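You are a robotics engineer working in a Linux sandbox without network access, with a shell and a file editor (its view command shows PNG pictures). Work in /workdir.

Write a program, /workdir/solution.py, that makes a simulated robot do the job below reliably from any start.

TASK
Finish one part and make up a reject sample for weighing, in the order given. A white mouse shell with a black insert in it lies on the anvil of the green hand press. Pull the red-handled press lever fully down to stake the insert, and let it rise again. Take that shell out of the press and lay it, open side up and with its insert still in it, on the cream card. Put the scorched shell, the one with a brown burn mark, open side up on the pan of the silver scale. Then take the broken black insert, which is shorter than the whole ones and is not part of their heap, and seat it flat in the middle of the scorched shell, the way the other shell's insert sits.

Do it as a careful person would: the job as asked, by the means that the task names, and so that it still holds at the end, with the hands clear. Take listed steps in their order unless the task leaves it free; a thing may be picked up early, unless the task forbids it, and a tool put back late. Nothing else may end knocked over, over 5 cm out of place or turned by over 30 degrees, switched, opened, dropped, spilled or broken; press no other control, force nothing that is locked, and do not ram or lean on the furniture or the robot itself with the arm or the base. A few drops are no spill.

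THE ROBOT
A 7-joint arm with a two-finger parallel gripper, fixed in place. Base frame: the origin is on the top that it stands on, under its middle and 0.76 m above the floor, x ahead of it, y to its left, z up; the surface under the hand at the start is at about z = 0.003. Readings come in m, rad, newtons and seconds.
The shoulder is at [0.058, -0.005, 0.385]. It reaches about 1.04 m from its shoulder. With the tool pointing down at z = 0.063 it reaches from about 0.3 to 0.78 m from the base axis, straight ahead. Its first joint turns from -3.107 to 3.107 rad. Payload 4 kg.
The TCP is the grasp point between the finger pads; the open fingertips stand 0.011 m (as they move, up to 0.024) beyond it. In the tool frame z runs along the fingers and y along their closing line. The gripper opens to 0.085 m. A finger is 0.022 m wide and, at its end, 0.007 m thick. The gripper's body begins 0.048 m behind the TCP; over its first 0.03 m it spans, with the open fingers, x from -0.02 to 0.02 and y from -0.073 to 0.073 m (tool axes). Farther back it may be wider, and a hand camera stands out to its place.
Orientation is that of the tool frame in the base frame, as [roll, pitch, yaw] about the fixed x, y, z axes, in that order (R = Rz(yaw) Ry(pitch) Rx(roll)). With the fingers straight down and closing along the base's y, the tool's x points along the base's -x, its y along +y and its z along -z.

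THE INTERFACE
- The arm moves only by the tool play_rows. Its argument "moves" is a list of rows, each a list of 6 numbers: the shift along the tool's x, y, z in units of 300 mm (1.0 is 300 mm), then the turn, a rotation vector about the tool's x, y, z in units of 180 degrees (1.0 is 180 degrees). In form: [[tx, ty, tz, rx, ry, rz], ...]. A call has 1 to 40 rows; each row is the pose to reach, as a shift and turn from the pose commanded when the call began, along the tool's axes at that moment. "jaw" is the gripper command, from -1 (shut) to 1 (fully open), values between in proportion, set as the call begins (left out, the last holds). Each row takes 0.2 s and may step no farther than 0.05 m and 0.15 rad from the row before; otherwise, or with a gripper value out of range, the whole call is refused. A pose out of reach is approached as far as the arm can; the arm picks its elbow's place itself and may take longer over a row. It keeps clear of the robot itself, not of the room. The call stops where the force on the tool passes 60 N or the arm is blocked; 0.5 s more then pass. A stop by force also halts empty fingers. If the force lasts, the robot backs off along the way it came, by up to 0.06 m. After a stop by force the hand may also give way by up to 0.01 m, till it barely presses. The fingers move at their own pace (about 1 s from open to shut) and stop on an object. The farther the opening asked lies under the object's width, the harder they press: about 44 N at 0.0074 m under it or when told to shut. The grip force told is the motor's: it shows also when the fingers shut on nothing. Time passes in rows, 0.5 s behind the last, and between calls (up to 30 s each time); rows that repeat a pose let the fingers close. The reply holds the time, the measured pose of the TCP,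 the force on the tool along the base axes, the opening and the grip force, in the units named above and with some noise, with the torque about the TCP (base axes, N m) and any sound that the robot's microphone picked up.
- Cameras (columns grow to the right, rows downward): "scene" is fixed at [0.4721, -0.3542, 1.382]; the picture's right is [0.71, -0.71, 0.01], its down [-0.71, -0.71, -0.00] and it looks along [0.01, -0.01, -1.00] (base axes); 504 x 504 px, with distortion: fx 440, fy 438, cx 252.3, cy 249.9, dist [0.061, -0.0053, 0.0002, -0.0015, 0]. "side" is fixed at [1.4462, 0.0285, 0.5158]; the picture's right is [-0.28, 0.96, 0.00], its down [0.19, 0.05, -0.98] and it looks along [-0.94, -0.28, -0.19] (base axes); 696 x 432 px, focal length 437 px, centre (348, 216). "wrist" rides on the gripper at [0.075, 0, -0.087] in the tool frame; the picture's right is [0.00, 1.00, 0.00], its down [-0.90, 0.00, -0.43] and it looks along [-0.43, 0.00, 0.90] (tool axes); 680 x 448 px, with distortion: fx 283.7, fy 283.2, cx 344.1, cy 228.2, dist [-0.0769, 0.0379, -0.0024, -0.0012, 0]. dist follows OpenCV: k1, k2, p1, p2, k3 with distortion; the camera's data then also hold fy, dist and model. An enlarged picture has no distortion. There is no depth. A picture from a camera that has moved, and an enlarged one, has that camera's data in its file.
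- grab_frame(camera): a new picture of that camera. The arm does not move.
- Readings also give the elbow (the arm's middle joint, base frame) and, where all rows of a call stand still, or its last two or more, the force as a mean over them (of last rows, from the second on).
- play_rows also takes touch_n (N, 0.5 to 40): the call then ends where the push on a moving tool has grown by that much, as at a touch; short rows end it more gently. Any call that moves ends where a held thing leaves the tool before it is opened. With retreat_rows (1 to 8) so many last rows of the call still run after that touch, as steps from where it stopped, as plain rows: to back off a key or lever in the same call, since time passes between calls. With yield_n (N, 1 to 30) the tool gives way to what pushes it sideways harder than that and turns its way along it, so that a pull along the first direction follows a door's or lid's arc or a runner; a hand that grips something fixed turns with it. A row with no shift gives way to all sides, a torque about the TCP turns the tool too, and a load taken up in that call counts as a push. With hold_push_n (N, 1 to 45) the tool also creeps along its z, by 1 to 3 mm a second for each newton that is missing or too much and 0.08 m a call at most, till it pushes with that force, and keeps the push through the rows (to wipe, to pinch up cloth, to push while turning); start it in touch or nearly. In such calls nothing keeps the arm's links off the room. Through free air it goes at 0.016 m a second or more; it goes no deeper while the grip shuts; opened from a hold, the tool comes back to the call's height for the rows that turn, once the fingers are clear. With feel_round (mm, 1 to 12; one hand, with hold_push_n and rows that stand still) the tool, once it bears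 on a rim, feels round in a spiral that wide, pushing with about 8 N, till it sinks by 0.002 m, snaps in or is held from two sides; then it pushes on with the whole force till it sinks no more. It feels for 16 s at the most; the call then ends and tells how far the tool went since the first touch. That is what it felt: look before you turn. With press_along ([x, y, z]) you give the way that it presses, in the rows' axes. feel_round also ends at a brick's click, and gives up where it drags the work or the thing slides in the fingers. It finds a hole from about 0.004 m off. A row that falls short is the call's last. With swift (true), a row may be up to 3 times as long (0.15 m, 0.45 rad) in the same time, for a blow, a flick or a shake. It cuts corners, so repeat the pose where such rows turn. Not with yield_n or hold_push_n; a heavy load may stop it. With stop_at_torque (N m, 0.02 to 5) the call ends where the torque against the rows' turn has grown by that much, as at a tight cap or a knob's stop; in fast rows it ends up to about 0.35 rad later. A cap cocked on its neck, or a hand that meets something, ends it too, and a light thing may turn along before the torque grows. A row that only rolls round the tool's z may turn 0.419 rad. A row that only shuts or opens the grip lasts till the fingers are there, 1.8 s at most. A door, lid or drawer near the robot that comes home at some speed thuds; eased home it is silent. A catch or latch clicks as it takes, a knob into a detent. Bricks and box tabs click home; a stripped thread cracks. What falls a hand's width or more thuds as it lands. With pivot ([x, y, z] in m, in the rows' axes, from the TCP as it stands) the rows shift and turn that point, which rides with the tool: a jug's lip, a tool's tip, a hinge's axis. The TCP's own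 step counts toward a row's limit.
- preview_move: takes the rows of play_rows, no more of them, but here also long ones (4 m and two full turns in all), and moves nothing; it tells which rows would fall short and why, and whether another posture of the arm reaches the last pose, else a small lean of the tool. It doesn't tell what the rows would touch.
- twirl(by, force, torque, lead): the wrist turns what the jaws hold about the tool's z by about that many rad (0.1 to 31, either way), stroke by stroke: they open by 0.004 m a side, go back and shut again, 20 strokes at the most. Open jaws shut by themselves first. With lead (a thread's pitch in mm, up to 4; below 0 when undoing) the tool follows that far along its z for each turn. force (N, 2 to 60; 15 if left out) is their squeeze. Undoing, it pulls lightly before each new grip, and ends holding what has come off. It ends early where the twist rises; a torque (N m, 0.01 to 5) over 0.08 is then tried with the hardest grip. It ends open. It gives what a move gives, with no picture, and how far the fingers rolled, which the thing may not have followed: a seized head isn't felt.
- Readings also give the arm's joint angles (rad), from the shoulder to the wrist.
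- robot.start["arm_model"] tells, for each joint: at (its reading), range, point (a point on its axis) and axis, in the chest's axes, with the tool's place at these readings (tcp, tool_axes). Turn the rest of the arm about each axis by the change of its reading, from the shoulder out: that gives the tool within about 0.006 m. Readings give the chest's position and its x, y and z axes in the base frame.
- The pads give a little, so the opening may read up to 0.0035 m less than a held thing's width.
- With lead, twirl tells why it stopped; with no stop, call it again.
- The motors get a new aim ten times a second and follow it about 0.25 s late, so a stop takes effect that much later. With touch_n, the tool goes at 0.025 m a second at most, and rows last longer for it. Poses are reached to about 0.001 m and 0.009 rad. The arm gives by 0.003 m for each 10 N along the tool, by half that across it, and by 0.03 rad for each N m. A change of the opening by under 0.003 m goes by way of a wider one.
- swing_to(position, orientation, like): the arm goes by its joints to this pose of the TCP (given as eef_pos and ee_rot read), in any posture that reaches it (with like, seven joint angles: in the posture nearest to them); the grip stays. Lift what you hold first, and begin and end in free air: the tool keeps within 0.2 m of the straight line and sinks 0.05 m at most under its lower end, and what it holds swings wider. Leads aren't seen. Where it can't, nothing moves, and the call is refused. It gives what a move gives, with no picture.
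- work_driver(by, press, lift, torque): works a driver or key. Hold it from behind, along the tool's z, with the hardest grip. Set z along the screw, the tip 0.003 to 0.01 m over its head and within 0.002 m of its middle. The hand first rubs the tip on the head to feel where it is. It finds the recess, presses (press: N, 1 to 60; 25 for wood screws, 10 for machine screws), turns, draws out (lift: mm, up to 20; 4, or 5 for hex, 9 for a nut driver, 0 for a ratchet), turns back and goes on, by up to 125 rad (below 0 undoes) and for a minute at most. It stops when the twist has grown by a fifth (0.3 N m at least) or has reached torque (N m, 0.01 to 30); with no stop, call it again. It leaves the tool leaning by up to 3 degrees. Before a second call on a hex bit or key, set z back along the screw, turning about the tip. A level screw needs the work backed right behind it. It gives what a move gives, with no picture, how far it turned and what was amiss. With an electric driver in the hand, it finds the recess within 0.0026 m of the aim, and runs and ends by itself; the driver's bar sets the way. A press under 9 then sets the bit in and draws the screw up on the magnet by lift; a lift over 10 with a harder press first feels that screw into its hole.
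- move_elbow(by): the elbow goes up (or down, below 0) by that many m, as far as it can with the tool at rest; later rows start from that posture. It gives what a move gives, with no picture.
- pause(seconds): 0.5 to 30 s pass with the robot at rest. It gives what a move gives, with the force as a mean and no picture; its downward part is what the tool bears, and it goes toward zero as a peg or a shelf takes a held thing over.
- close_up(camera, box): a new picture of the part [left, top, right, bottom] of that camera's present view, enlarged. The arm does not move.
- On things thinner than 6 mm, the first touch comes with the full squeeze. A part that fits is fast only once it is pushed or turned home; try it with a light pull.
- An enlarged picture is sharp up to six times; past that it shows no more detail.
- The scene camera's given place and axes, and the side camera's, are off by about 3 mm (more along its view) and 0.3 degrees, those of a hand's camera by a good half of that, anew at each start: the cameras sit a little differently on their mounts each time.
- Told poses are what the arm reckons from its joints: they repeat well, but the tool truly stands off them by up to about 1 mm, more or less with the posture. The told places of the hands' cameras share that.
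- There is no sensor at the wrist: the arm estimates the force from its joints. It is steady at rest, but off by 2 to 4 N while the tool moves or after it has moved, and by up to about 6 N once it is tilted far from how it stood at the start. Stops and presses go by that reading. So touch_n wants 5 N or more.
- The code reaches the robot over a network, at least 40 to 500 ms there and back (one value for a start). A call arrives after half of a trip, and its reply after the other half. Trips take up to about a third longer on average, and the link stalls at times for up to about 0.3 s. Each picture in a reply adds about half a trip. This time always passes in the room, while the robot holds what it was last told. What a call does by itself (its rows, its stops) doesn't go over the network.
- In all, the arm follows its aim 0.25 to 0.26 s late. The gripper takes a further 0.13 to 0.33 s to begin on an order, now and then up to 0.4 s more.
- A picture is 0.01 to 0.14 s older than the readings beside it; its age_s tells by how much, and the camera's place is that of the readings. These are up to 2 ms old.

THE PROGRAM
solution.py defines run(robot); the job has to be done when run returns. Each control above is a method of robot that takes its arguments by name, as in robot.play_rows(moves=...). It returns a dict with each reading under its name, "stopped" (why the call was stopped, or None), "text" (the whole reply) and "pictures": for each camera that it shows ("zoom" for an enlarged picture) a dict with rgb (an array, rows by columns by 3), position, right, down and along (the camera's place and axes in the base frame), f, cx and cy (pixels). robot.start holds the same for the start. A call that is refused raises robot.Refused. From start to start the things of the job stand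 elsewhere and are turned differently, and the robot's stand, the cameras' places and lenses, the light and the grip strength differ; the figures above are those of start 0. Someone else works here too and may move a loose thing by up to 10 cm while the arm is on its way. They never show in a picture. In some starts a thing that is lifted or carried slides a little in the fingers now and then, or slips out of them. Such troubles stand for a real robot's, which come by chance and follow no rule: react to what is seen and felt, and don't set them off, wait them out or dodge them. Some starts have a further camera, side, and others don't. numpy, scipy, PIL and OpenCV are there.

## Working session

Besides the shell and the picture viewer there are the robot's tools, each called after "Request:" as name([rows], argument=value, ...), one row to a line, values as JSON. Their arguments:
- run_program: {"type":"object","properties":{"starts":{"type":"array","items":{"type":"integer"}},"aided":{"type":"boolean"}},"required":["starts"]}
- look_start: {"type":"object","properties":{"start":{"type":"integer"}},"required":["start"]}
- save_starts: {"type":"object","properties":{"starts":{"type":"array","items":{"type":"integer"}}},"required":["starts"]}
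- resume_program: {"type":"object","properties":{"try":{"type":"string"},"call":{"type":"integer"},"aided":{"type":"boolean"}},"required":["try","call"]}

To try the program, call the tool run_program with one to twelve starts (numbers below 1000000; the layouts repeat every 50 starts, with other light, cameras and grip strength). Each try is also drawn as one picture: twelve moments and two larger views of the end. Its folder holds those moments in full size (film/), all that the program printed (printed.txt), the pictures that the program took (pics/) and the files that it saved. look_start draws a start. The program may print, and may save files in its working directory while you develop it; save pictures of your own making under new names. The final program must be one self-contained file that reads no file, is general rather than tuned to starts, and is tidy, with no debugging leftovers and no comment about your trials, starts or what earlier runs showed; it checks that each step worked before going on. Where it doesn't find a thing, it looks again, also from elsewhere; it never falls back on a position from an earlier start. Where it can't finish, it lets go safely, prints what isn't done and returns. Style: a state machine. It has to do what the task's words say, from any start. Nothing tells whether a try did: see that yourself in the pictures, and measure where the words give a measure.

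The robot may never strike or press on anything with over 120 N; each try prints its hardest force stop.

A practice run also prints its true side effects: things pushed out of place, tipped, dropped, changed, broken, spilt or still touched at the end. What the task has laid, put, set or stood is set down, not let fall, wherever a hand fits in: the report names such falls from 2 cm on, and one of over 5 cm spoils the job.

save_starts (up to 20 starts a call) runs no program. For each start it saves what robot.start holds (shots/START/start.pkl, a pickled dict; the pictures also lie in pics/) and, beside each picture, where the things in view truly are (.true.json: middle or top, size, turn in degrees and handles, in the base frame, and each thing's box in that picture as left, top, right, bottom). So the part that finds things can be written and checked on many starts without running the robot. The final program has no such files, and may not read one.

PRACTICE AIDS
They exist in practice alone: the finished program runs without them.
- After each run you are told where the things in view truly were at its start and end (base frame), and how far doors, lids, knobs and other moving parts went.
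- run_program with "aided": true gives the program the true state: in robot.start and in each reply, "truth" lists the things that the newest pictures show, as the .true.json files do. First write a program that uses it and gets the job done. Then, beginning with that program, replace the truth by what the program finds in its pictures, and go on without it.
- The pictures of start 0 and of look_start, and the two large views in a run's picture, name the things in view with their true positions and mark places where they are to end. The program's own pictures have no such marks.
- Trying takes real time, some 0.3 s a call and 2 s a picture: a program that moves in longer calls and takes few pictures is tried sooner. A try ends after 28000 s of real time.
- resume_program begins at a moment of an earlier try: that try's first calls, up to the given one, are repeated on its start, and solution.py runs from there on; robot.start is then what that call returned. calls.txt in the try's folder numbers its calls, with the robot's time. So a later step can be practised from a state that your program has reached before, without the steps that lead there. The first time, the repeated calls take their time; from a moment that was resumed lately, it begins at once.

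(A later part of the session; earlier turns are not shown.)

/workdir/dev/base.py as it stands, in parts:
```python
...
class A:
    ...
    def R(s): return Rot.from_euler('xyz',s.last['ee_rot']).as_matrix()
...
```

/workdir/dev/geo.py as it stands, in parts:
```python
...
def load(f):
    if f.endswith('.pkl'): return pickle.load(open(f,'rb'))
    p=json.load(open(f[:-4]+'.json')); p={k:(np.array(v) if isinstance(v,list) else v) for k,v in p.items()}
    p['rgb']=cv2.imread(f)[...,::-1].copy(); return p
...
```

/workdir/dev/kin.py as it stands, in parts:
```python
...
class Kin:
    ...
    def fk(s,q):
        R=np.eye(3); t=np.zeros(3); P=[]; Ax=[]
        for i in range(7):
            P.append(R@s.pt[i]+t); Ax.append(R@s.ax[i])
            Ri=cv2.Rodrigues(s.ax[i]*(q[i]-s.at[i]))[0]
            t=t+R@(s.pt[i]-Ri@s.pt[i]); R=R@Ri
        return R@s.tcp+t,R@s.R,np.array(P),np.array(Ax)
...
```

View /tmp/m.png

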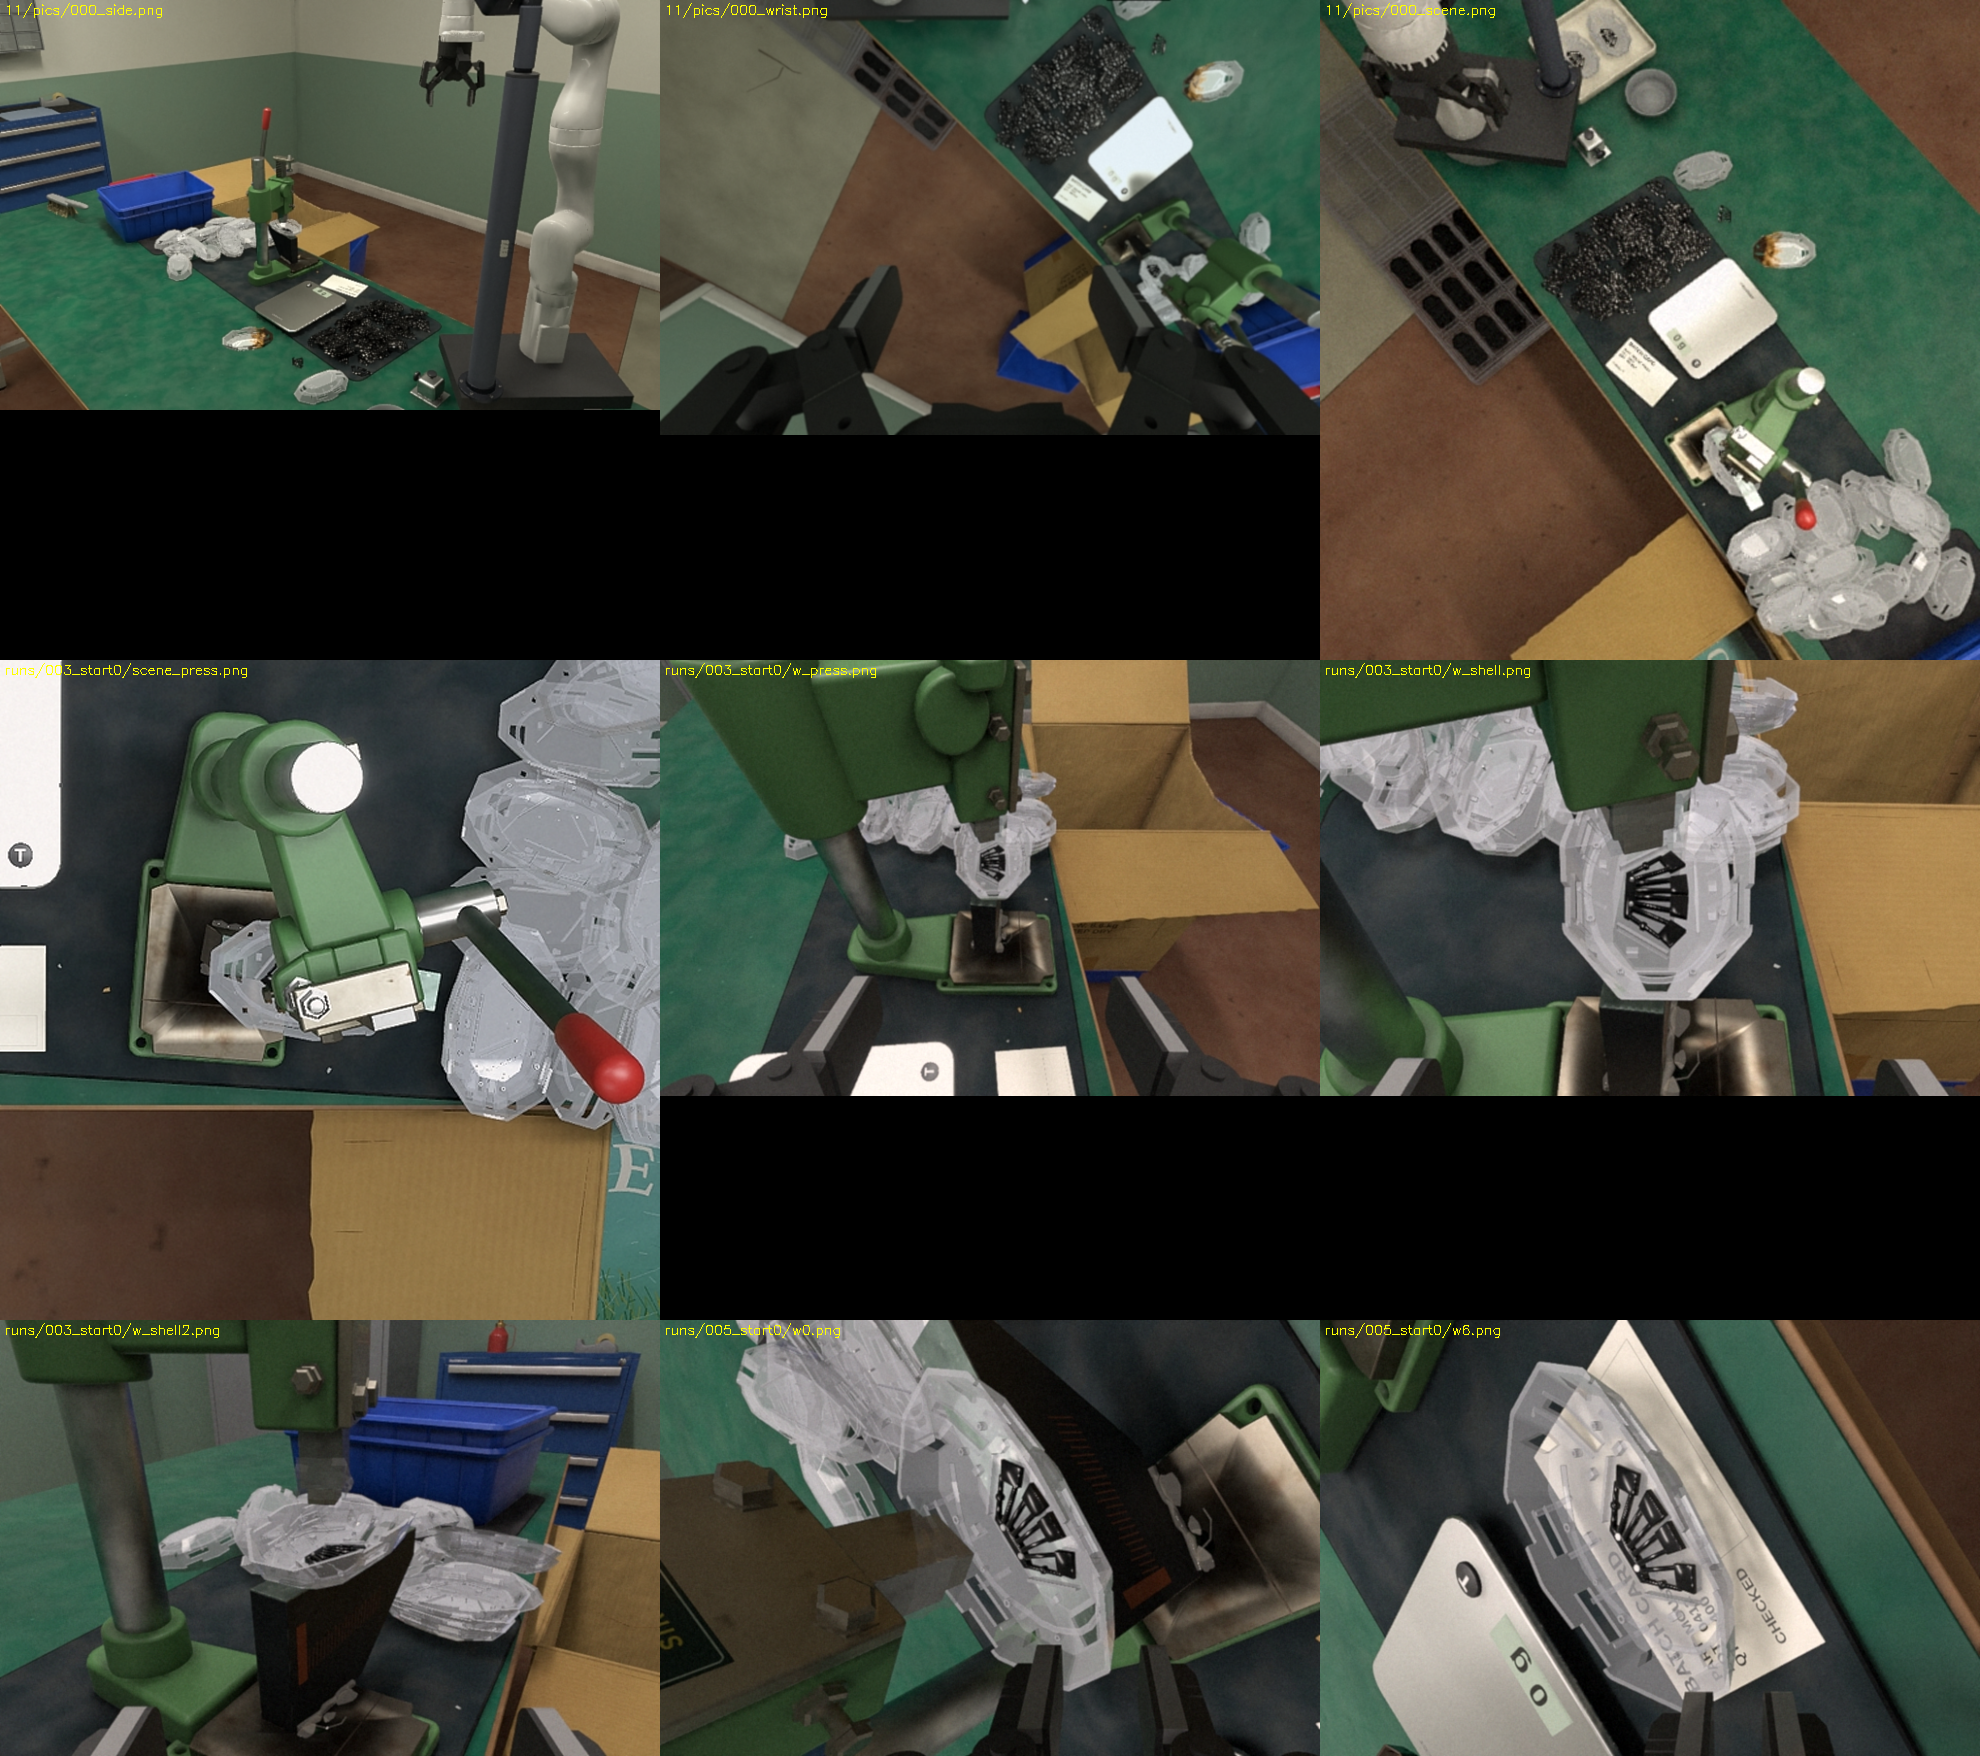

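```bash
cd /workdir; grep -v '^t[0-9]\|^w_' runs/009_start0/printed.txt | cut -c1-260; echo; grep -v '^s\(cene\|ide\)_\|^w_' runs/004_start0/printed.txt | cut -c1-260; cat dev/e2.py
```

```text
swing [ 0.37  0.77  0.39  1.66 -0.38  0.79 -1.34] t 3.8 p [0.5543, 0.0666, 0.1517] rot [3.136, 0.0, -1.534] F [0.1, 0.5, 1.3] T [0.03, 0.05, 0.19] op 0.0853 0.0 q [0.375, 0.773, 0.394, 1.656, -0.387, 0.796, -1.34]
STOP stopped in row 9: the force on the tool changed by as much as was asked; the commanded pose now lies on the row's line, as far along as the tool got
touch t 9.0 p [0.5546, 0.0593, 0.0227] rot [-3.14, -0.002, -1.536] F [-0.9, 0.8, 0.3] T [-0.09, -0.08, 0.25] op 0.0384 0.1 q [0.295, 1.014, 0.281, 1.676, -0.489, 0.522, -1.246]
 t 9.8 p [0.5539, 0.0601, 0.0237] rot [3.138, 0.005, -1.536] F [-1.2, 0.5, 0.2] T [0.03, -0.13, 0.15] op 0.0384 0.1 q [0.29, 1.012, 0.279, 1.672, -0.489, 0.531, -1.243]
shut t 11.7 p [0.5538, 0.0602, 0.0239] rot [-3.14, -0.002, -1.534] F [0.0, 0.4, 0.4] T [-0.06, 0.04, 0.11] op 0.0276 33.7 q [0.297, 1.011, 0.283, 1.679, -0.489, 0.52, -1.246]
   truth broken button insert [0.554, 0.067, 0.002] -88.0 0 [0.0, 0.004]
 t 17.9 p [0.6086, -0.1567, 0.0448] rot [3.14, -0.002, -1.417] F [-0.9, 1.4, 0.3] T [-0.07, -0.07, 0.38] op 0.0276 34.5 q [-0.124, 1.066, 0.288, 1.386, -0.374, 0.744, -0.871]
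   truth broken button insert [0.608, -0.15, 0.023] -81.0 0 [0.021, 0.025]
STOP stopped in row 8: the force on the tool changed by as much as was asked; the commanded pose now lies on the row's line, as far along as the tool got
(-3, 0) [-3.1 -0.  10.2] [-3.2  0.2  9.3] [-3.   0.2 10.2] -> [-2.7  0.2  7.3] [-0.2, 0.8, 1.2] 0.0276
STOP stopped in row 8: the force on the tool changed by as much as was asked; the commanded pose now lies on the row's line, as far along as the tool got
(-2, 0) [-1.6 -0.   9.5] [-2.1  0.  10.5] [-2.1 -0.1 10.4] -> [-2.   0.7  7.1] [-1.1, -1.0, 0.9] 0.0276
STOP stopped in row 9: the force on the tool changed by as much as was asked; the commanded pose now lies on the row's line, as far along as the tool got
(-1, 0) [-0.8 -0.1  9. ] [-1.8  0.4 10.5] [-0.8 -0.8 10.2] -> [-0.5 -0.4  4.8] [-0.5, 0.2, 2.3] 0.0276
STOP stopped in row 8: the force on the tool changed by as much as was asked; the commanded pose now lies on the row's line, as far along as the tool got
(0, 0) [-0.2  0.3  9.7] [ 0.   0.  10.4] [ 0.1 -0.3  9.8] -> [0.  0.3 4.9] [-0.2, 0.9, 2.2] 0.0276
STOP stopped in row 8: the force on the tool changed by as much as was asked; the commanded pose now lies on the row's line, as far along as the tool got
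(1, 0) [1.5 0.4 9.8] [ 0.8 -0.5  9.8] [ 0.7 -0.3  9.8] -> [0.8 0.2 4.7] [-0.5, 0.4, 1.6] 0.0276
STOP stopped in row 9: the force on the tool changed by as much as was asked; the commanded pose now lies on the row's line, as far along as the tool got
(2, 0) [ 2.4 -0.4 10.3] [1.5 1.  9.8] [2.2 0.3 9.8] -> [ 1.3 -1.2  4.6] [-1.1, 0.5, 2.3] 0.0276
STOP stopped in row 6: the force on the tool changed by as much as was asked; the commanded pose now lies on the row's line, as far along as the tool got
(3, 0) [ 3.  -0.7  9.4] [ 2.3  0.5 10.7] [ 3.3 -0.1 10.1] -> [3.8 0.1 7. ] [-1.3, 0.8, 1.1] 0.0276
STOP stopped in row 7: the force on the tool changed by as much as was asked; the commanded pose now lies on the row's line, as far along as the tool got
(0, -2) [-0.3 -2.2 10. ] [-0.  -1.9 10. ] [-0.1 -2.1 10.4] -> [ 0.4 -1.7  7. ] [0.5, 1.1, 1.0] 0.0276
STOP stopped in row 8: the force on the tool changed by as much as was asked; the commanded pose now lies on the row's line, as far along as the tool got
(0, -1) [-0.5 -1.  10. ] [-0.5 -0.9  9.9] [ 0.1 -1.5 10.1] -> [ 1.4 -1.2  7.3] [0.5, -0.2, 1.1] 0.0276
STOP stopped in row 8: the force on the tool changed by as much as was asked; the commanded pose now lies on the row's line, as far along as the tool got
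(0, 1) [-0.3  1.2 10.2] [0.1 0.9 9.8] [0.  0.7 9.8] -> [0.2 2.2 7.3] [-0.5, 0.4, 1.9] 0.0276
STOP stopped in row 8: the force on the tool changed by as much as was asked; the commanded pose now lies on the row's line, as far along as the tool got
(0, 2) [ 0.2  1.8 10.7] [0.3 1.6 9.2] [-0.6  2.8 10.4] -> [-0.3  2.2  7.2] [-1.1, 0.1, 0.8] 0.0276
STOP stopped in row 7: the force on the tool changed by as much as was asked; the commanded pose now lies on the row's line, as far along as the tool got
(-1, 1) [-1.4  0.9 10.6] [-1.4  0.9 10.5] [-0.6  1.2  8.9] -> [-0.8  1.4  7.4] [-0.3, 0.2, 1.4] 0.0276
STOP stopped in row 8: the force on the tool changed by as much as was asked; the commanded pose now lies on the row's line, as far along as the tool got
(1, 1) [0.7 0.9 9.6] [ 1.   0.4 10.2] [ 1.   1.7 10.3] -> [1.4 1.8 7.1] [-0.7, -0.8, 1.3] 0.0276
STOP stopped in row 6: the force on the tool changed by as much as was asked; the commanded pose now lies on the row's line, as far along as the tool got
(-1, -1) [-1.3 -1.2  9.1] [-1.1 -0.9 10.4] [-1.2 -1.  10.3] -> [-0.2 -1.3  7.1] [-0.7, 0.1, 1.8] 0.0276
STOP stopped in row 7: the force on the tool changed by as much as was asked; the commanded pose now lies on the row's line, as far along as the tool got
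(1, -1) [ 0.8 -1.   8.8] [ 0.7 -0.8 11.2] [ 1.6 -2.   9.8] -> [ 1.5 -0.4  7. ] [0.6, 0.4, 0.8] 0.0276

 t 8.5 p [0.4887, -0.5925, 0.4717] rot [-1.564, -1.283, -2.114] F [2.4, -0.9, 2.5] T [0.12, 0.55, -0.04] op 0.0853 0.0 q [-1.491, 0.728, -0.424, 1.761, 0.833, -0.874, -0.565]
 t 9.4 p [0.488, -0.5919, 0.4718] rot [-1.571, -1.291, -2.107] F [3.6, -0.6, 2.7] T [0.18, 0.58, -0.15] op 0.0853 0.0 q [-1.489, 0.724, -0.421, 1.763, 0.834, -0.874, -0.559]
 t 15.5 p [0.5923, -0.6533, 0.4717] rot [-1.571, -1.291, -2.105] F [2.5, -0.2, 3.7] T [0.12, 0.77, 0.0] op 0.0853 0.1 q [-1.304, 0.892, -0.421, 1.377, 0.827, -0.66, -0.625]
 t 17.1 p [0.5913, -0.6532, 0.4725] rot [-1.564, -1.286, -2.112] F [3.5, -0.9, 4.2] T [0.18, 0.78, -0.05] op 0.0295 0.0 q [-1.307, 0.892, -0.424, 1.379, 0.827, -0.661, -0.63]
10 meas 10.1 Ft -5.4 [5.3 1.1 4.7] [-1.375, 0.958, -0.489, 1.302, 0.949, -0.625, -0.855] [] 9.2
20 meas 19.9 Ft -4.5 [3.2 1.2 3.9] [-1.426, 1.033, -0.536, 1.232, 1.054, -0.618, -1.063] [] 19.0
30 meas 30.1 Ft -6.1 [4.  1.8 5. ] [-1.459, 1.11, -0.569, 1.157, 1.161, -0.616, -1.285] [] 29.2
40 meas 39.8 Ft -5.2 [3.9 0.8 4.5] [-1.478, 1.187, -0.583, 1.086, 1.246, -0.63, -1.497] [] 39.0
50 meas 50.2 Ft -6.5 [2.7 1.2 6. ] [-1.489, 1.257, -0.585, 1.025, 1.306, -0.642, -1.696] [] 49.3
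60 meas 59.7 Ft -6.8 [ 3.9 -2.1  7. ] [-1.497, 1.339, -0.611, 0.965, 1.354, -0.66, -1.857] [] 59.0
70 meas 70.2 Ft -6.8 [ 3.5 -2.7  6.8] [-1.494, 1.405, -0.609, 0.927, 1.375, -0.677, -2.028] [] 69.4
80 meas 79.8 Ft -6.9 [ 2.6 -1.   7. ] [-1.487, 1.473, -0.611, 0.887, 1.381, -0.7, -2.171] [] 79.1
90 meas 90.0 Ft -7.6 [ 3.1 -2.2  7.8] [-1.478, 1.543, -0.616, 0.852, 1.388, -0.73, -2.313] [] 89.2
100 meas 100.1 Ft -6.8 [ 2.6 -1.   7.8] [-1.471, 1.599, -0.641, 0.859, 1.349, -0.733, -2.402] [] 99.4
104 meas 103.5 Ft -7.6 [ 4.1 -2.9  8.6] [-1.473, 1.625, -0.667, 0.85, 1.377, -0.731, -2.449] [] 102.8
106 meas 103.6 Ft -12.6 [ 2.2 -5.1 12.8] [-1.475, 1.632, -0.682, 0.86, 1.351, -0.73, -2.449] [] 102.8
108 meas 104.3 Ft -21.7 [  0.5 -10.3  20.4] [-1.473, 1.639, -0.677, 0.846, 1.367, -0.74, -2.496] [] 103.6
STOP stopped in row 4: the arm was blocked (hand on something outside); the commanded pose is now the measured one
110 meas 105.5 Ft -6.3 [1.4 0.2 8.5] [-1.47, 1.646, -0.677, 0.853, 1.346, -0.745, -2.498] ['heard: thud'] 104.1
112 meas 105.8 Ft -22.3 [-2.  -9.7 21. ] [-1.47, 1.649, -0.679, 0.855, 1.34, -0.747, -2.522] [] 105.1
STOP stopped in row 4: the arm was blocked (hand on something outside); the commanded pose is now the measured one
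114 meas 105.9 Ft -6.3 [ 1.  -1.3  7.8] [-1.468, 1.653, -0.681, 0.857, 1.321, -0.756, -2.529] [] 104.8
STOP stopped in row 5: the arm was blocked (hand on something outside); the commanded pose is now the measured one
116 meas 105.9 Ft -6.8 [ 1.4 -2.1  8.2] [-1.468, 1.655, -0.681, 0.862, 1.304, -0.759, -2.546] [] 105.7
STOP stopped in row 5: the arm was blocked (hand on something outside); the commanded pose is now the measured one
118 meas 105.8 Ft -5.9 [ 2.9 -1.6  8.4] [-1.466, 1.656, -0.675, 0.859, 1.299, -0.768, -2.573] [] 105.7
time_s: 56.3
eef_pos: [0.5324, -0.7539, 0.166]
ee_rot: [-1.52, 0.738, -2.096]
force: [2.9, -1.6, 8.4]
mean force: [-4.66, -18.42, 29.79]
ft_torque: [0.15, 0.84, -0.22]
opening: 0.0308
grip_force: 2.4
joint angles: [-1.466, 1.656, -0.675, 0.859, 1.299, -0.768, -2.573]
elbow: [0.0969, -0.4179, 0.3531]
joints allow a turn about the tool's z of: [0.524, -6.283]
chest position: [-0.0001, 0.0001, 0.3849]
chest axes: [[1.0, 0.0001, 0.0001], [-0.0001, 1.0, -0.0001], [-0.0001, 0.0001, 1.0]]
stops so far: 4
stopped in row 5: the arm was blocked (hand on something outside); the commanded pose is now the measured one
 t 64.3 p [0.5901, -0.6596, 0.4684] rot [-1.586, -1.25, -2.089] F [3.9, 1.2, 4.3] T [0.17, 0.7, -0.07] op 0.0308 1.2 q [-1.307, 0.902, -0.412, 1.356, 0.859, -0.656, -0.7]
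 t 67.6 p [0.4895, -0.5916, 0.4722] rot [-1.566, -1.284, -2.114] F [3.0, -1.0, 3.4] T [0.14, 0.71, -0.09] op 0.0853 0.0 q [-1.468, 0.717, -0.391, 1.765, 0.824, -0.887, -0.578]
def jaw(w): return float(np.clip(w/0.085*2-1,-1,1))
def run(robot):
    a=A(robot); T=a.truth
    sh=np.array(T['mouse shell']['centre']); L=T['press lever']
    piv=np.array(L['pivot']); ax=unit(L['axis']); h=np.array(L['handles'][0]); r0=h-piv; r0-=ax*(r0@ax); rad=np.linalg.norm(r0); r0/=rad
    def pose(deg,back=0.):
        r=Rot.from_rotvec(ax*np.radians(deg)).apply(r0)
        return piv+r*rad-ax*back, np.column_stack([r,np.cross(ax,r),ax])
    p,R=pose(0,0.12)
    a.up(robot.swing_to(position=list(p),orientation=list(Rot.from_matrix(R).as_euler('xyz')))); a.show()
    a.go(p,R); a.show()
    a.zoom('wrist',h,0.2,'w_handle')
    a.go(*pose(0),touch_n=10); a.show()
    a.go(*pose(0),jaw=jaw(0.03),hold=4); a.show()
    a.zoom('wrist',h,0.2,'w_handle2')
    for d in list(range(10,101,10))+[104,106,108,110,112,114,116,118]:
        rep=a.go(*pose(d),step=0.015,hold=2)
        t=np.cross(ax,pose(d)[1][:,0]); F=np.array(rep['force']); e=a.p-piv
        print(d,'meas',round(np.degrees(np.arctan2(np.cross(r0,e)@ax,r0@e)),1),'Ft',round(F@t,1),F,rep['joint angles'],[l for l in rep['text'].split('\n') if 'sound' in l or 'hear' in l], a.up(robot.grab_frame(camera='side')) and T['press lever']['now'])
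        if d in(60,100,110): a.zoom('side',sh+[0,0,0.03],0.4,'side_%d'%d)
        if abs(F@t)>40: break
    print(rep['text'])
    a.zoom('wrist',a.p,0.3,'w_down')
    a.zoom('scene',sh,0.6,'scene_down')
    a.path([pose(x) for x in np.arange(d,-1,-4.)]); a.show()
    a.go(*pose(0),jaw=1,hold=3)
    a.go(*pose(0,0.12)); a.show()
    a.zoom('side',sh,0.2,'side_after')
```

```bash
cd /workdir/dev; python3 -c "
from kin import *
np.set_printoptions(precision=3,suppress=True,linewidth=200)
for n in (0,1,5,11):
    st=pickle.load(open(f'../shots/{n}/start.pkl','rb')); K=Kin(st)
    print(st['joint angles'],st['eef_pos'],st['ee_rot'],st['elbow']); print(K.fk(np.zeros(7))[0]);print(K.fk(np.zeros(7))[2].T);print(K.fk(np.zeros(7))[3].T); print(K.rng.T)
    print({k:(v['rgb'].shape,v['f']) for k,v in st['pictures'].items()})
import glob,json
for n in range(40):
    st=pickle.load(open(f'../shots/{n}/start.pkl','rb')); w=st['pictures']['wrist']; R=Rot.from_euler('xyz',st['ee_rot']).as_matrix(); s=st['pictures']['scene']
    print(n,st['eef_pos'],np.array(st['joint angles']).round(1),R.T@(np.array(w['position'])-st['eef_pos']),R.T@w['along'],w['rgb'].shape,round(w['f']),'|',np.array(s['position']).round(2),np.array(s['along']).round(2),s['rgb'].shape[:2],round(s['f']))
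"; cat ../runs/006_start0/calls.txt | head -20
```

```text
[-0.447, 0.061, 0.456, 1.281, -0.028, 1.805, -2.246] [0.2795, -0.2521, 0.5684] [-3.141, 0.0, -3.141] [0.0829, -0.0181, 0.8049]
[0.06  0.001 1.43 ]
[[ 0.06   0.06   0.06   0.06   0.06   0.06   0.06 ]
 [ 0.    -0.005 -0.012 -0.005  0.001  0.001  0.001]
 [ 0.257  0.385  0.595  0.806  1.014  1.12   1.288]]
[[ 0.  0.  0.  0. -0.  0. -0.]
 [ 0.  1. -0.  1. -0.  1. -0.]
 [ 1.  0. -1. -0. -1. -0. -1.]]
[[-3.054 -2.199 -3.054  0.035 -3.054 -2.042 -3.054]
 [ 3.054  2.199  3.054  2.531  3.054  2.042  3.054]]
{'scene': ((504, 504, 3), 440.0), 'wrist': ((448, 680, 3), 283.7), 'side': ((432, 696, 3), 437.0)}
[0.26, 0.026, 0.037, 1.312, -0.002, 1.803, 2.918] [0.3693, 0.0724, 0.5683] [-3.141, 0.0, -3.141] [0.072, -0.0019, 0.805]
[0.06  0.001 1.43 ]
[[ 0.06   0.06   0.06   0.06   0.06   0.06   0.06 ]
 [ 0.    -0.005 -0.012 -0.005  0.001  0.001  0.001]
 [ 0.257  0.385  0.595  0.806  1.014  1.12   1.287]]
[[ 0.  0.  0.  0.  0.  0.  0.]
 [ 0.  1. -0.  1. -0.  1. -0.]
 [ 1.  0. -1. -0. -1. -0. -1.]]
[[-3.054 -2.199 -3.054  0.035 -3.054 -2.042 -3.054]
 [ 3.054  2.199  3.054  2.531  3.054  2.042  3.054]]
{'scene': ((504, 504, 3), 486.4), 'wrist': ((448, 680, 3), 283.7), 'side': ((432, 696, 3), 518.3)}
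[-0.367, 0.052, 0.478, 1.29, -0.024, 1.805, -2.3] [0.291, -0.2374, 0.5683] [3.142, 0.0, -3.138] [0.0809, -0.0149, 0.805]
[0.06  0.001 1.43 ]
[[ 0.06   0.06   0.06   0.06   0.06   0.06   0.06 ]
 [-0.    -0.006 -0.012 -0.006  0.001  0.001  0.001]
 [ 0.257  0.385  0.595  0.806  1.014  1.12   1.288]]
[[ 0.  0.  0.  0.  0.  0.  0.]
 [ 0.  1. -0.  1. -0.  1. -0.]
 [ 1.  0. -1. -0. -1. -0. -1.]]
[[-3.054 -2.199 -3.054  0.035 -3.054 -2.042 -3.054]
 [ 3.054  2.199  3.054  2.531  3.054  2.042  3.054]]
{'scene': ((504, 504, 3), 434.8), 'wrist': ((448, 680, 3), 283.7), 'side': ((432, 696, 3), 407.2)}
[0.675, 0.075, 0.07, 1.127, -0.005, 1.939, 2.534] [0.3252, 0.189, 0.608] [-3.142, 0.0, 3.141] [0.088, 0.0161, 0.804]
[0.06  0.001 1.43 ]
[[ 0.06   0.06   0.06   0.06   0.06   0.06   0.06 ]
 [-0.    -0.006 -0.012 -0.006  0.001  0.001  0.001]
 [ 0.256  0.385  0.595  0.806  1.014  1.12   1.288]]
[[ 0. -0.  0. -0.  0. -0.  0.]
 [ 0.  1.  0.  1. -0.  1. -0.]
 [ 1.  0. -1.  0. -1. -0. -1.]]
[[-3.054 -2.199 -3.054  0.035 -3.054 -2.042 -3.054]
 [ 3.054  2.199  3.054  2.531  3.054  2.042  3.054]]
{'scene': ((504, 504, 3), 493.6), 'wrist': ((448, 680, 3), 283.7), 'side': ((432, 696, 3), 561.3)}
0 [0.2795, -0.2521, 0.5684] [-0.4  0.1  0.5  1.3 -0.   1.8 -2.2] [ 0.076 -0.001 -0.087] [-0.431 -0.001  0.902] (448, 680, 3) 284 | [ 0.47 -0.35  1.38] [ 0.01 -0.01 -1.  ] (504, 504) 440
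1 [0.3693, 0.0724, 0.5683] [ 0.3  0.   0.   1.3 -0.   1.8  2.9] [ 0.076 -0.001 -0.088] [-0.431 -0.     0.902] (448, 680, 3) 284 | [ 0.55 -0.32  1.35] [-0.07 -0.08 -0.99] (504, 504) 486
2 [0.3661, -0.0871, 0.5684] [ 0.1  0.   0.4  1.3 -0.   1.8 -2.8] [ 0.076  0.001 -0.088] [-0.432  0.     0.902] (448, 680, 3) 284 | [ 0.72 -0.32  1.32] [-0.25 -0.1  -0.96] (504, 504) 422
3 [0.331, -0.1791, 0.5681] [-0.2  0.   0.4  1.3 -0.   1.8 -2.5] [ 0.076 -0.001 -0.088] [-0.432 -0.001  0.902] (448, 680, 3) 284 | [ 0.79 -0.3   1.31] [-0.29 -0.14 -0.95] (504, 504) 423
4 [0.3642, -0.0969, 0.5684] [-0.   0.   0.3  1.3 -0.   1.8 -2.8] [ 0.075  0.001 -0.088] [-0.431  0.     0.903] (448, 680, 3) 284 | [ 0.62 -0.27  1.34] [-0.19 -0.1  -0.98] (504, 504) 415
5 [0.291, -0.2374, 0.5683] [-0.4  0.1  0.5  1.3 -0.   1.8 -2.3] [ 0.074 -0.001 -0.088] [-0.43  -0.     0.903] (448, 680, 3) 284 | [ 0.56 -0.32  1.32] [-0.13 -0.07 -0.99] (504, 504) 435
6 [0.3255, -0.1886, 0.5679] [-0.3  0.   0.4  1.3 -0.   1.8 -2.5] [ 0.075 -0.001 -0.088] [-0.429 -0.     0.904] (448, 680, 3) 284 | [ 0.36 -0.41  1.39] [ 0.12  0.06 -0.99] (504, 504) 370
7 [0.3186, -0.1992, 0.6057] [-0.3  0.1  0.5  1.1 -0.   1.9 -2.4] [ 0.076 -0.001 -0.088] [-0.43  -0.001  0.903] (448, 680, 3) 284 | [ 0.75 -0.07  1.28] [-0.29 -0.3  -0.91] (504, 504) 485
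8 [0.3392, -0.1641, 0.5685] [-0.3  0.   0.3  1.3 -0.   1.8 -2.6] [ 0.075  0.001 -0.088] [-0.431  0.001  0.902] (448, 680, 3) 284 | [ 0.62 -0.34  1.33] [-0.12 -0.12 -0.99] (504, 504) 464
9 [0.0788, -0.3675, 0.5678] [-1.2  0.1  0.4  1.2 -0.1  1.8 -1.6] [ 0.076 -0.001 -0.088] [-0.43   0.001  0.903] (448, 680, 3) 284 | [ 0.59 -0.22  1.31] [-0.15 -0.2  -0.97] (504, 504) 421
10 [0.2832, -0.2475, 0.5684] [-0.4  0.1  0.4  1.3 -0.   1.8 -2.3] [ 0.074  0.    -0.088] [-0.429 -0.     0.903] (448, 680, 3) 284 | [ 0.66 -0.17  1.34] [-0.19 -0.21 -0.96] (504, 504) 474
11 [0.3252, 0.189, 0.608] [ 0.7  0.1  0.1  1.1 -0.   1.9  2.5] [ 0.074  0.    -0.087] [-0.43  -0.001  0.903] (448, 680, 3) 284 | [0.7  0.47 1.3 ] [-0.21 -0.03 -0.98] (504, 504) 494
12 [0.2091, -0.3127, 0.5682] [-0.8  0.1  0.4  1.2 -0.   1.8 -2. ] [ 0.075  0.001 -0.087] [-0.432 -0.001  0.902] (448, 680, 3) 284 | [ 0.62 -0.04  1.36] [-0.13 -0.32 -0.94] (504, 504) 414
13 [0.2983, -0.229, 0.5982] [-0.4  0.1  0.5  1.2 -0.   1.9 -2.3] [ 0.076  0.001 -0.088] [-0.431  0.003  0.903] (448, 680, 3) 284 | [ 0.63 -0.35  1.37] [-0.17 -0.03 -0.98] (504, 504) 384
14 [0.1337, -0.3514, 0.5678] [-1.2  0.1  0.3  1.2 -0.   1.8 -1.7] [ 0.075 -0.001 -0.088] [-0.428  0.     0.904] (448, 680, 3) 284 | [ 0.52 -0.12  1.4 ] [-0.12 -0.16 -0.98] (504, 504) 444
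15 [0.3757, -0.0252, 0.5682] [ 1.9 -0.5  1.2  1.3  0.5  2.   2.6] [ 0.074  0.    -0.088] [-0.43   0.001  0.903] (448, 680, 3) 284 | [ 0.76 -0.25  1.32] [-0.27 -0.16 -0.95] (504, 504) 380
16 [0.3576, -0.1177, 0.5681] [-0.1  0.   0.3  1.3 -0.   1.8 -2.7] [ 0.075  0.001 -0.087] [-0.43  -0.002  0.903] (448, 680, 3) 284 | [ 0.56 -0.27  1.35] [-0.1  -0.13 -0.99] (504, 504) 512
17 [0.373, -0.0501, 0.5685] [ 0.2  0.   0.3  1.3 -0.   1.8 -3. ] [ 0.075  0.001 -0.088] [-0.432  0.001  0.902] (448, 680, 3) 284 | [ 0.5  -0.12  1.34] [-0.08 -0.3  -0.95] (504, 504) 464
18 [0.2481, -0.2825, 0.6023] [-0.6  0.1  0.4  1.1 -0.   1.9 -2.1] [ 0.075 -0.001 -0.088] [-0.43  -0.001  0.903] (448, 680, 3) 284 | [ 0.52 -0.21  1.39] [-0.06 -0.15 -0.99] (504, 504) 438
19 [0.3764, -0.0065, 0.5682] [ 1.8 -0.4  1.3  1.3  0.4  1.9  2.7] [ 0.075  0.001 -0.088] [-0.431 -0.002  0.902] (448, 680, 3) 284 | [ 0.56 -0.21  1.34] [-0.08 -0.2  -0.98] (504, 504) 456
20 [0.35, -0.1371, 0.5679] [-0.2  0.   0.3  1.3 -0.   1.8 -2.7] [ 0.074 -0.    -0.088] [-0.429 -0.001  0.903] (448, 680, 3) 284 | [ 0.47 -0.55  1.31] [ 0.01  0.11 -0.99] (504, 504) 479
21 [0.329, -0.1826, 0.5684] [-0.2  0.   0.4  1.3 -0.   1.8 -2.5] [ 0.075  0.001 -0.088] [-0.43   0.001  0.903] (448, 680, 3) 284 | [0.56 0.06 1.3 ] [-0.17 -0.41 -0.9 ] (504, 504) 475
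22 [0.2364, -0.292, 0.569] [-0.7  0.1  0.4  1.3 -0.   1.8 -2.1] [ 0.076 -0.001 -0.088] [-0.429  0.001  0.903] (448, 680, 3) 284 | [ 0.47 -0.46  1.34] [-0.03  0.07 -1.  ] (504, 504) 392
23 [0.3759, 0.0183, 0.5679] [ 2.1 -0.5  1.1  1.3  0.5  2.   2.4] [ 0.076 -0.001 -0.087] [-0.431  0.001  0.902] (448, 680, 3) 284 | [ 0.58 -0.35  1.33] [-0.11 -0.08 -0.99] (504, 504) 464
24 [0.1314, -0.3516, 0.568] [-1.2  0.1  0.3  1.2 -0.   1.8 -1.7] [ 0.075  0.001 -0.088] [-0.432 -0.001  0.902] (448, 680, 3) 284 | [ 0.55 -0.52  1.31] [-0.13  0.15 -0.98] (504, 504) 527
25 [0.3734, 0.0474, 0.5684] [ 1.9 -0.3  1.4  1.3  0.3  1.9  2.6] [ 0.075  0.001 -0.087] [-0.43   0.001  0.903] (448, 680, 3) 284 | [ 0.79 -0.19  1.33] [-0.31 -0.17 -0.93] (504, 504) 379
26 [0.3735, 0.0468, 0.5684] [ 1.9 -0.3  1.4  1.3  0.3  1.8  2.6] [ 0.076 -0.001 -0.088] [-0.429  0.001  0.903] (448, 680, 3) 284 | [ 0.54 -0.31  1.35] [-0.11 -0.07 -0.99] (504, 504) 423
27 [0.2472, -0.2839, 0.5683] [-0.6  0.1  0.4  1.3 -0.   1.8 -2.1] [ 0.076  0.001 -0.088] [-0.43  -0.     0.903] (448, 680, 3) 284 | [ 0.47 -0.43  1.34] [-0.05  0.06 -1.  ] (504, 504) 447
28 [0.3702, 0.0657, 0.568] [ 0.2  0.   0.   1.3 -0.   1.8  2.9] [ 0.075 -0.001 -0.088] [-0.43   0.     0.903] (448, 680, 3) 284 | [ 0.62 -0.1   1.34] [-0.19 -0.25 -0.95] (504, 504) 472
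29 [0.2286, -0.2998, 0.568] [-0.8  0.1  0.3  1.3 -0.   1.8 -2. ] [ 0.074 -0.001 -0.087] [-0.431  0.001  0.903] (448, 680, 3) 284 | [ 0.79 -0.1   1.28] [-0.29 -0.3  -0.91] (504, 504) 493
30 [0.097, -0.3636, 0.5683] [-1.2  0.1  0.4  1.2 -0.1  1.8 -1.6] [ 0.075 -0.001 -0.088] [-0.43   0.001  0.903] (448, 680, 3) 284 | [ 0.34 -0.17  1.34] [ 0.03 -0.2  -0.98] (504, 504) 368
31 [0.3762, -0.0098, 0.5681] [ 1.9 -0.4  1.3  1.3  0.4  1.9  2.7] [ 0.075  0.001 -0.088] [-0.431  0.     0.902] (448, 680, 3) 284 | [ 0.47 -0.43  1.33] [ 0.03  0.   -1.  ] (504, 504) 393
32 [0.278, -0.2534, 0.5683] [-0.5  0.1  0.5  1.3 -0.   1.8 -2.2] [ 0.075 -0.001 -0.087] [-0.43  -0.001  0.903] (448, 680, 3) 284 | [0.36 0.08 1.36] [ 0.03 -0.36 -0.93] (504, 504) 342
33 [0.3465, -0.1473, 0.5679] [-0.2  0.   0.3  1.3 -0.   1.8 -2.6] [ 0.076 -0.001 -0.088] [-0.429  0.     0.903] (448, 680, 3) 284 | [ 0.26 -0.55  1.29] [ 0.23  0.12 -0.97] (504, 504) 415
34 [0.0984, -0.3633, 0.5941] [-1.2  0.2  0.3  1.1 -0.1  1.9 -1.6] [ 0.074 -0.001 -0.088] [-0.43   0.     0.903] (448, 680, 3) 284 | [ 0.42 -0.16  1.4 ] [-0.09 -0.19 -0.98] (504, 504) 394
35 [0.1536, -0.3426, 0.5679] [-1.   0.1  0.4  1.2 -0.   1.8 -1.8] [ 0.075 -0.001 -0.088] [-0.429 -0.001  0.903] (448, 680, 3) 284 | [ 0.43 -0.06  1.38] [-0.07 -0.24 -0.97] (504, 504) 391
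36 [0.2499, -0.2813, 0.5682] [-0.6  0.1  0.4  1.3 -0.   1.8 -2.1] [ 0.076  0.001 -0.088] [-0.43  -0.001  0.903] (448, 680, 3) 284 | [ 0.71 -0.05  1.28] [-0.25 -0.38 -0.89] (504, 504) 506
37 [0.1337, -0.3513, 0.568] [-1.1  0.1  0.3  1.2 -0.   1.8 -1.7] [ 0.075  0.001 -0.088] [-0.429  0.     0.903] (448, 680, 3) 284 | [ 0.73 -0.05  1.3 ] [-0.26 -0.3  -0.92] (504, 504) 490
38 [0.3514, -0.1344, 0.5682] [-0.2  0.   0.3  1.3 -0.   1.8 -2.7] [ 0.074 -0.001 -0.088] [-0.43   0.001  0.903] (448, 680, 3) 284 | [ 0.29 -0.38  1.32] [ 0.14 -0.07 -0.99] (504, 504) 450
39 [0.2805, -0.2509, 0.5679] [-0.4  0.1  0.5  1.3 -0.   1.8 -2.3] [ 0.076 -0.001 -0.087] [-0.43   0.001  0.903] (448, 680, 3) 284 | [ 0.56 -0.16  1.37] [-0.1  -0.19 -0.98] (504, 504) 465
1 6.8 s swing_to
2 8.6 s play_rows
3 9.4 s play_rows
4 11.7 s play_rows
5 13.6 s play_rows
6 13.8 s grab_frame
7 14.1 s grab_frame
8 14.3 s close_up
9 14.6 s grab_frame
10 14.9 s close_up
11 15.9 s play_rows
12 18.8 s play_rows
13 18.9 s grab_frame
14 21.1 s play_rows
15 22.8 s play_rows
16 25.7 s play_rows
17 25.9 s grab_frame
18 27.7 s play_rows
19 29.6 s play_rows
20 29.7 s grab_frame
```

```bash
cd /workdir; ls runs/009_start0/pics | head -20; ls runs/003_start0/pics | head -20; cat runs/009_start0/pics/002_zoom.json 2>/dev/null | head -30; du -sh runs/*; df -h /workdir | tail -1; python3 - <<'E'
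import pickle
s=pickle.load(open('shots/0/start.pkl','rb')); print(s['text']); print({k:type(v) for k,v in s.items()}); print({k:v for k,v in s['pictures']['wrist'].items() if k!='rgb'})
E
```

```text
000_scene.json
000_scene.png
000_side.json
000_side.png
000_wrist.json
000_wrist.png
009_wrist.json
009_wrist.png
011_wrist.json
011_wrist.png
012_zoom.json
012_zoom.png
016_wrist.json
016_wrist.png
017_wrist.json
017_wrist.png
018_zoom.json
018_zoom.png
025_wrist.json
025_wrist.png
000_scene.json
000_scene.png
000_side.json
000_side.png
000_wrist.json
000_wrist.png
001_side.json
001_side.png
002_zoom.json
002_zoom.png
003_side.json
003_side.png
004_zoom.json
004_zoom.png
005_scene.json
005_scene.png
006_zoom.json
006_zoom.png
007_scene.json
007_scene.png
30M	runs/003_start0
29M	runs/004_start0
29M	runs/005_start0
32M	runs/006_start0
30M	runs/007_start0
48M	runs/008_start0
43M	runs/009_start0
/dev/vda        252G  1.8G   80G   3% /
time_s: 0.0
eef_pos: [0.2795, -0.2521, 0.5684]
ee_rot: [-3.141, 0.0, -3.141]
force: [0.0, 0.0, 0.0]
ft_torque: [0.0, 0.0, 0.0]
opening: 0.0853
grip_force: 0.1
joint angles: [-0.447, 0.061, 0.456, 1.281, -0.028, 1.805, -2.246]
elbow: [0.0829, -0.0181, 0.8049]
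chest position: [-0.0001, -0.0, 0.3849]
chest axes: [[1.0, 0.0004, 0.0], [-0.0004, 1.0, 0.0], [0.0, 0.0, 1.0]]
{'stopped': <class 'NoneType'>, 'text': <class 'str'>, 'time_s': <class 'float'>, 'eef_pos': <class 'list'>, 'ee_rot': <class 'list'>, 'force': <class 'list'>, 'ft_torque': <class 'list'>, 'opening': <class 'float'>, 'grip_force': <class 'float'>, 'joint angles': <class 'list'>, 'elbow': <class 'list'>, 'chest position': <class 'list'>, 'chest axes': <class 'list'>, 'pictures': <class 'dict'>, 'arm_model': <class 'dict'>}
{'position': array([ 0.2037, -0.2528,  0.6559]), 'right': array([ 2.e-04,  1.e+00, -9.e-04]), 'down': array([9.024e-01, 2.000e-04, 4.309e-01]), 'along': array([ 4.309e-01, -9.000e-04, -9.024e-01]), 'f': 283.7, 'cx': 344.1, 'cy': 228.2, 'fy': 283.2, 'dist': array([-0.0769,  0.0379, -0.0024, -0.0012,  0.    ]), 'model': 'radial', 'age_s': 0.045}
```

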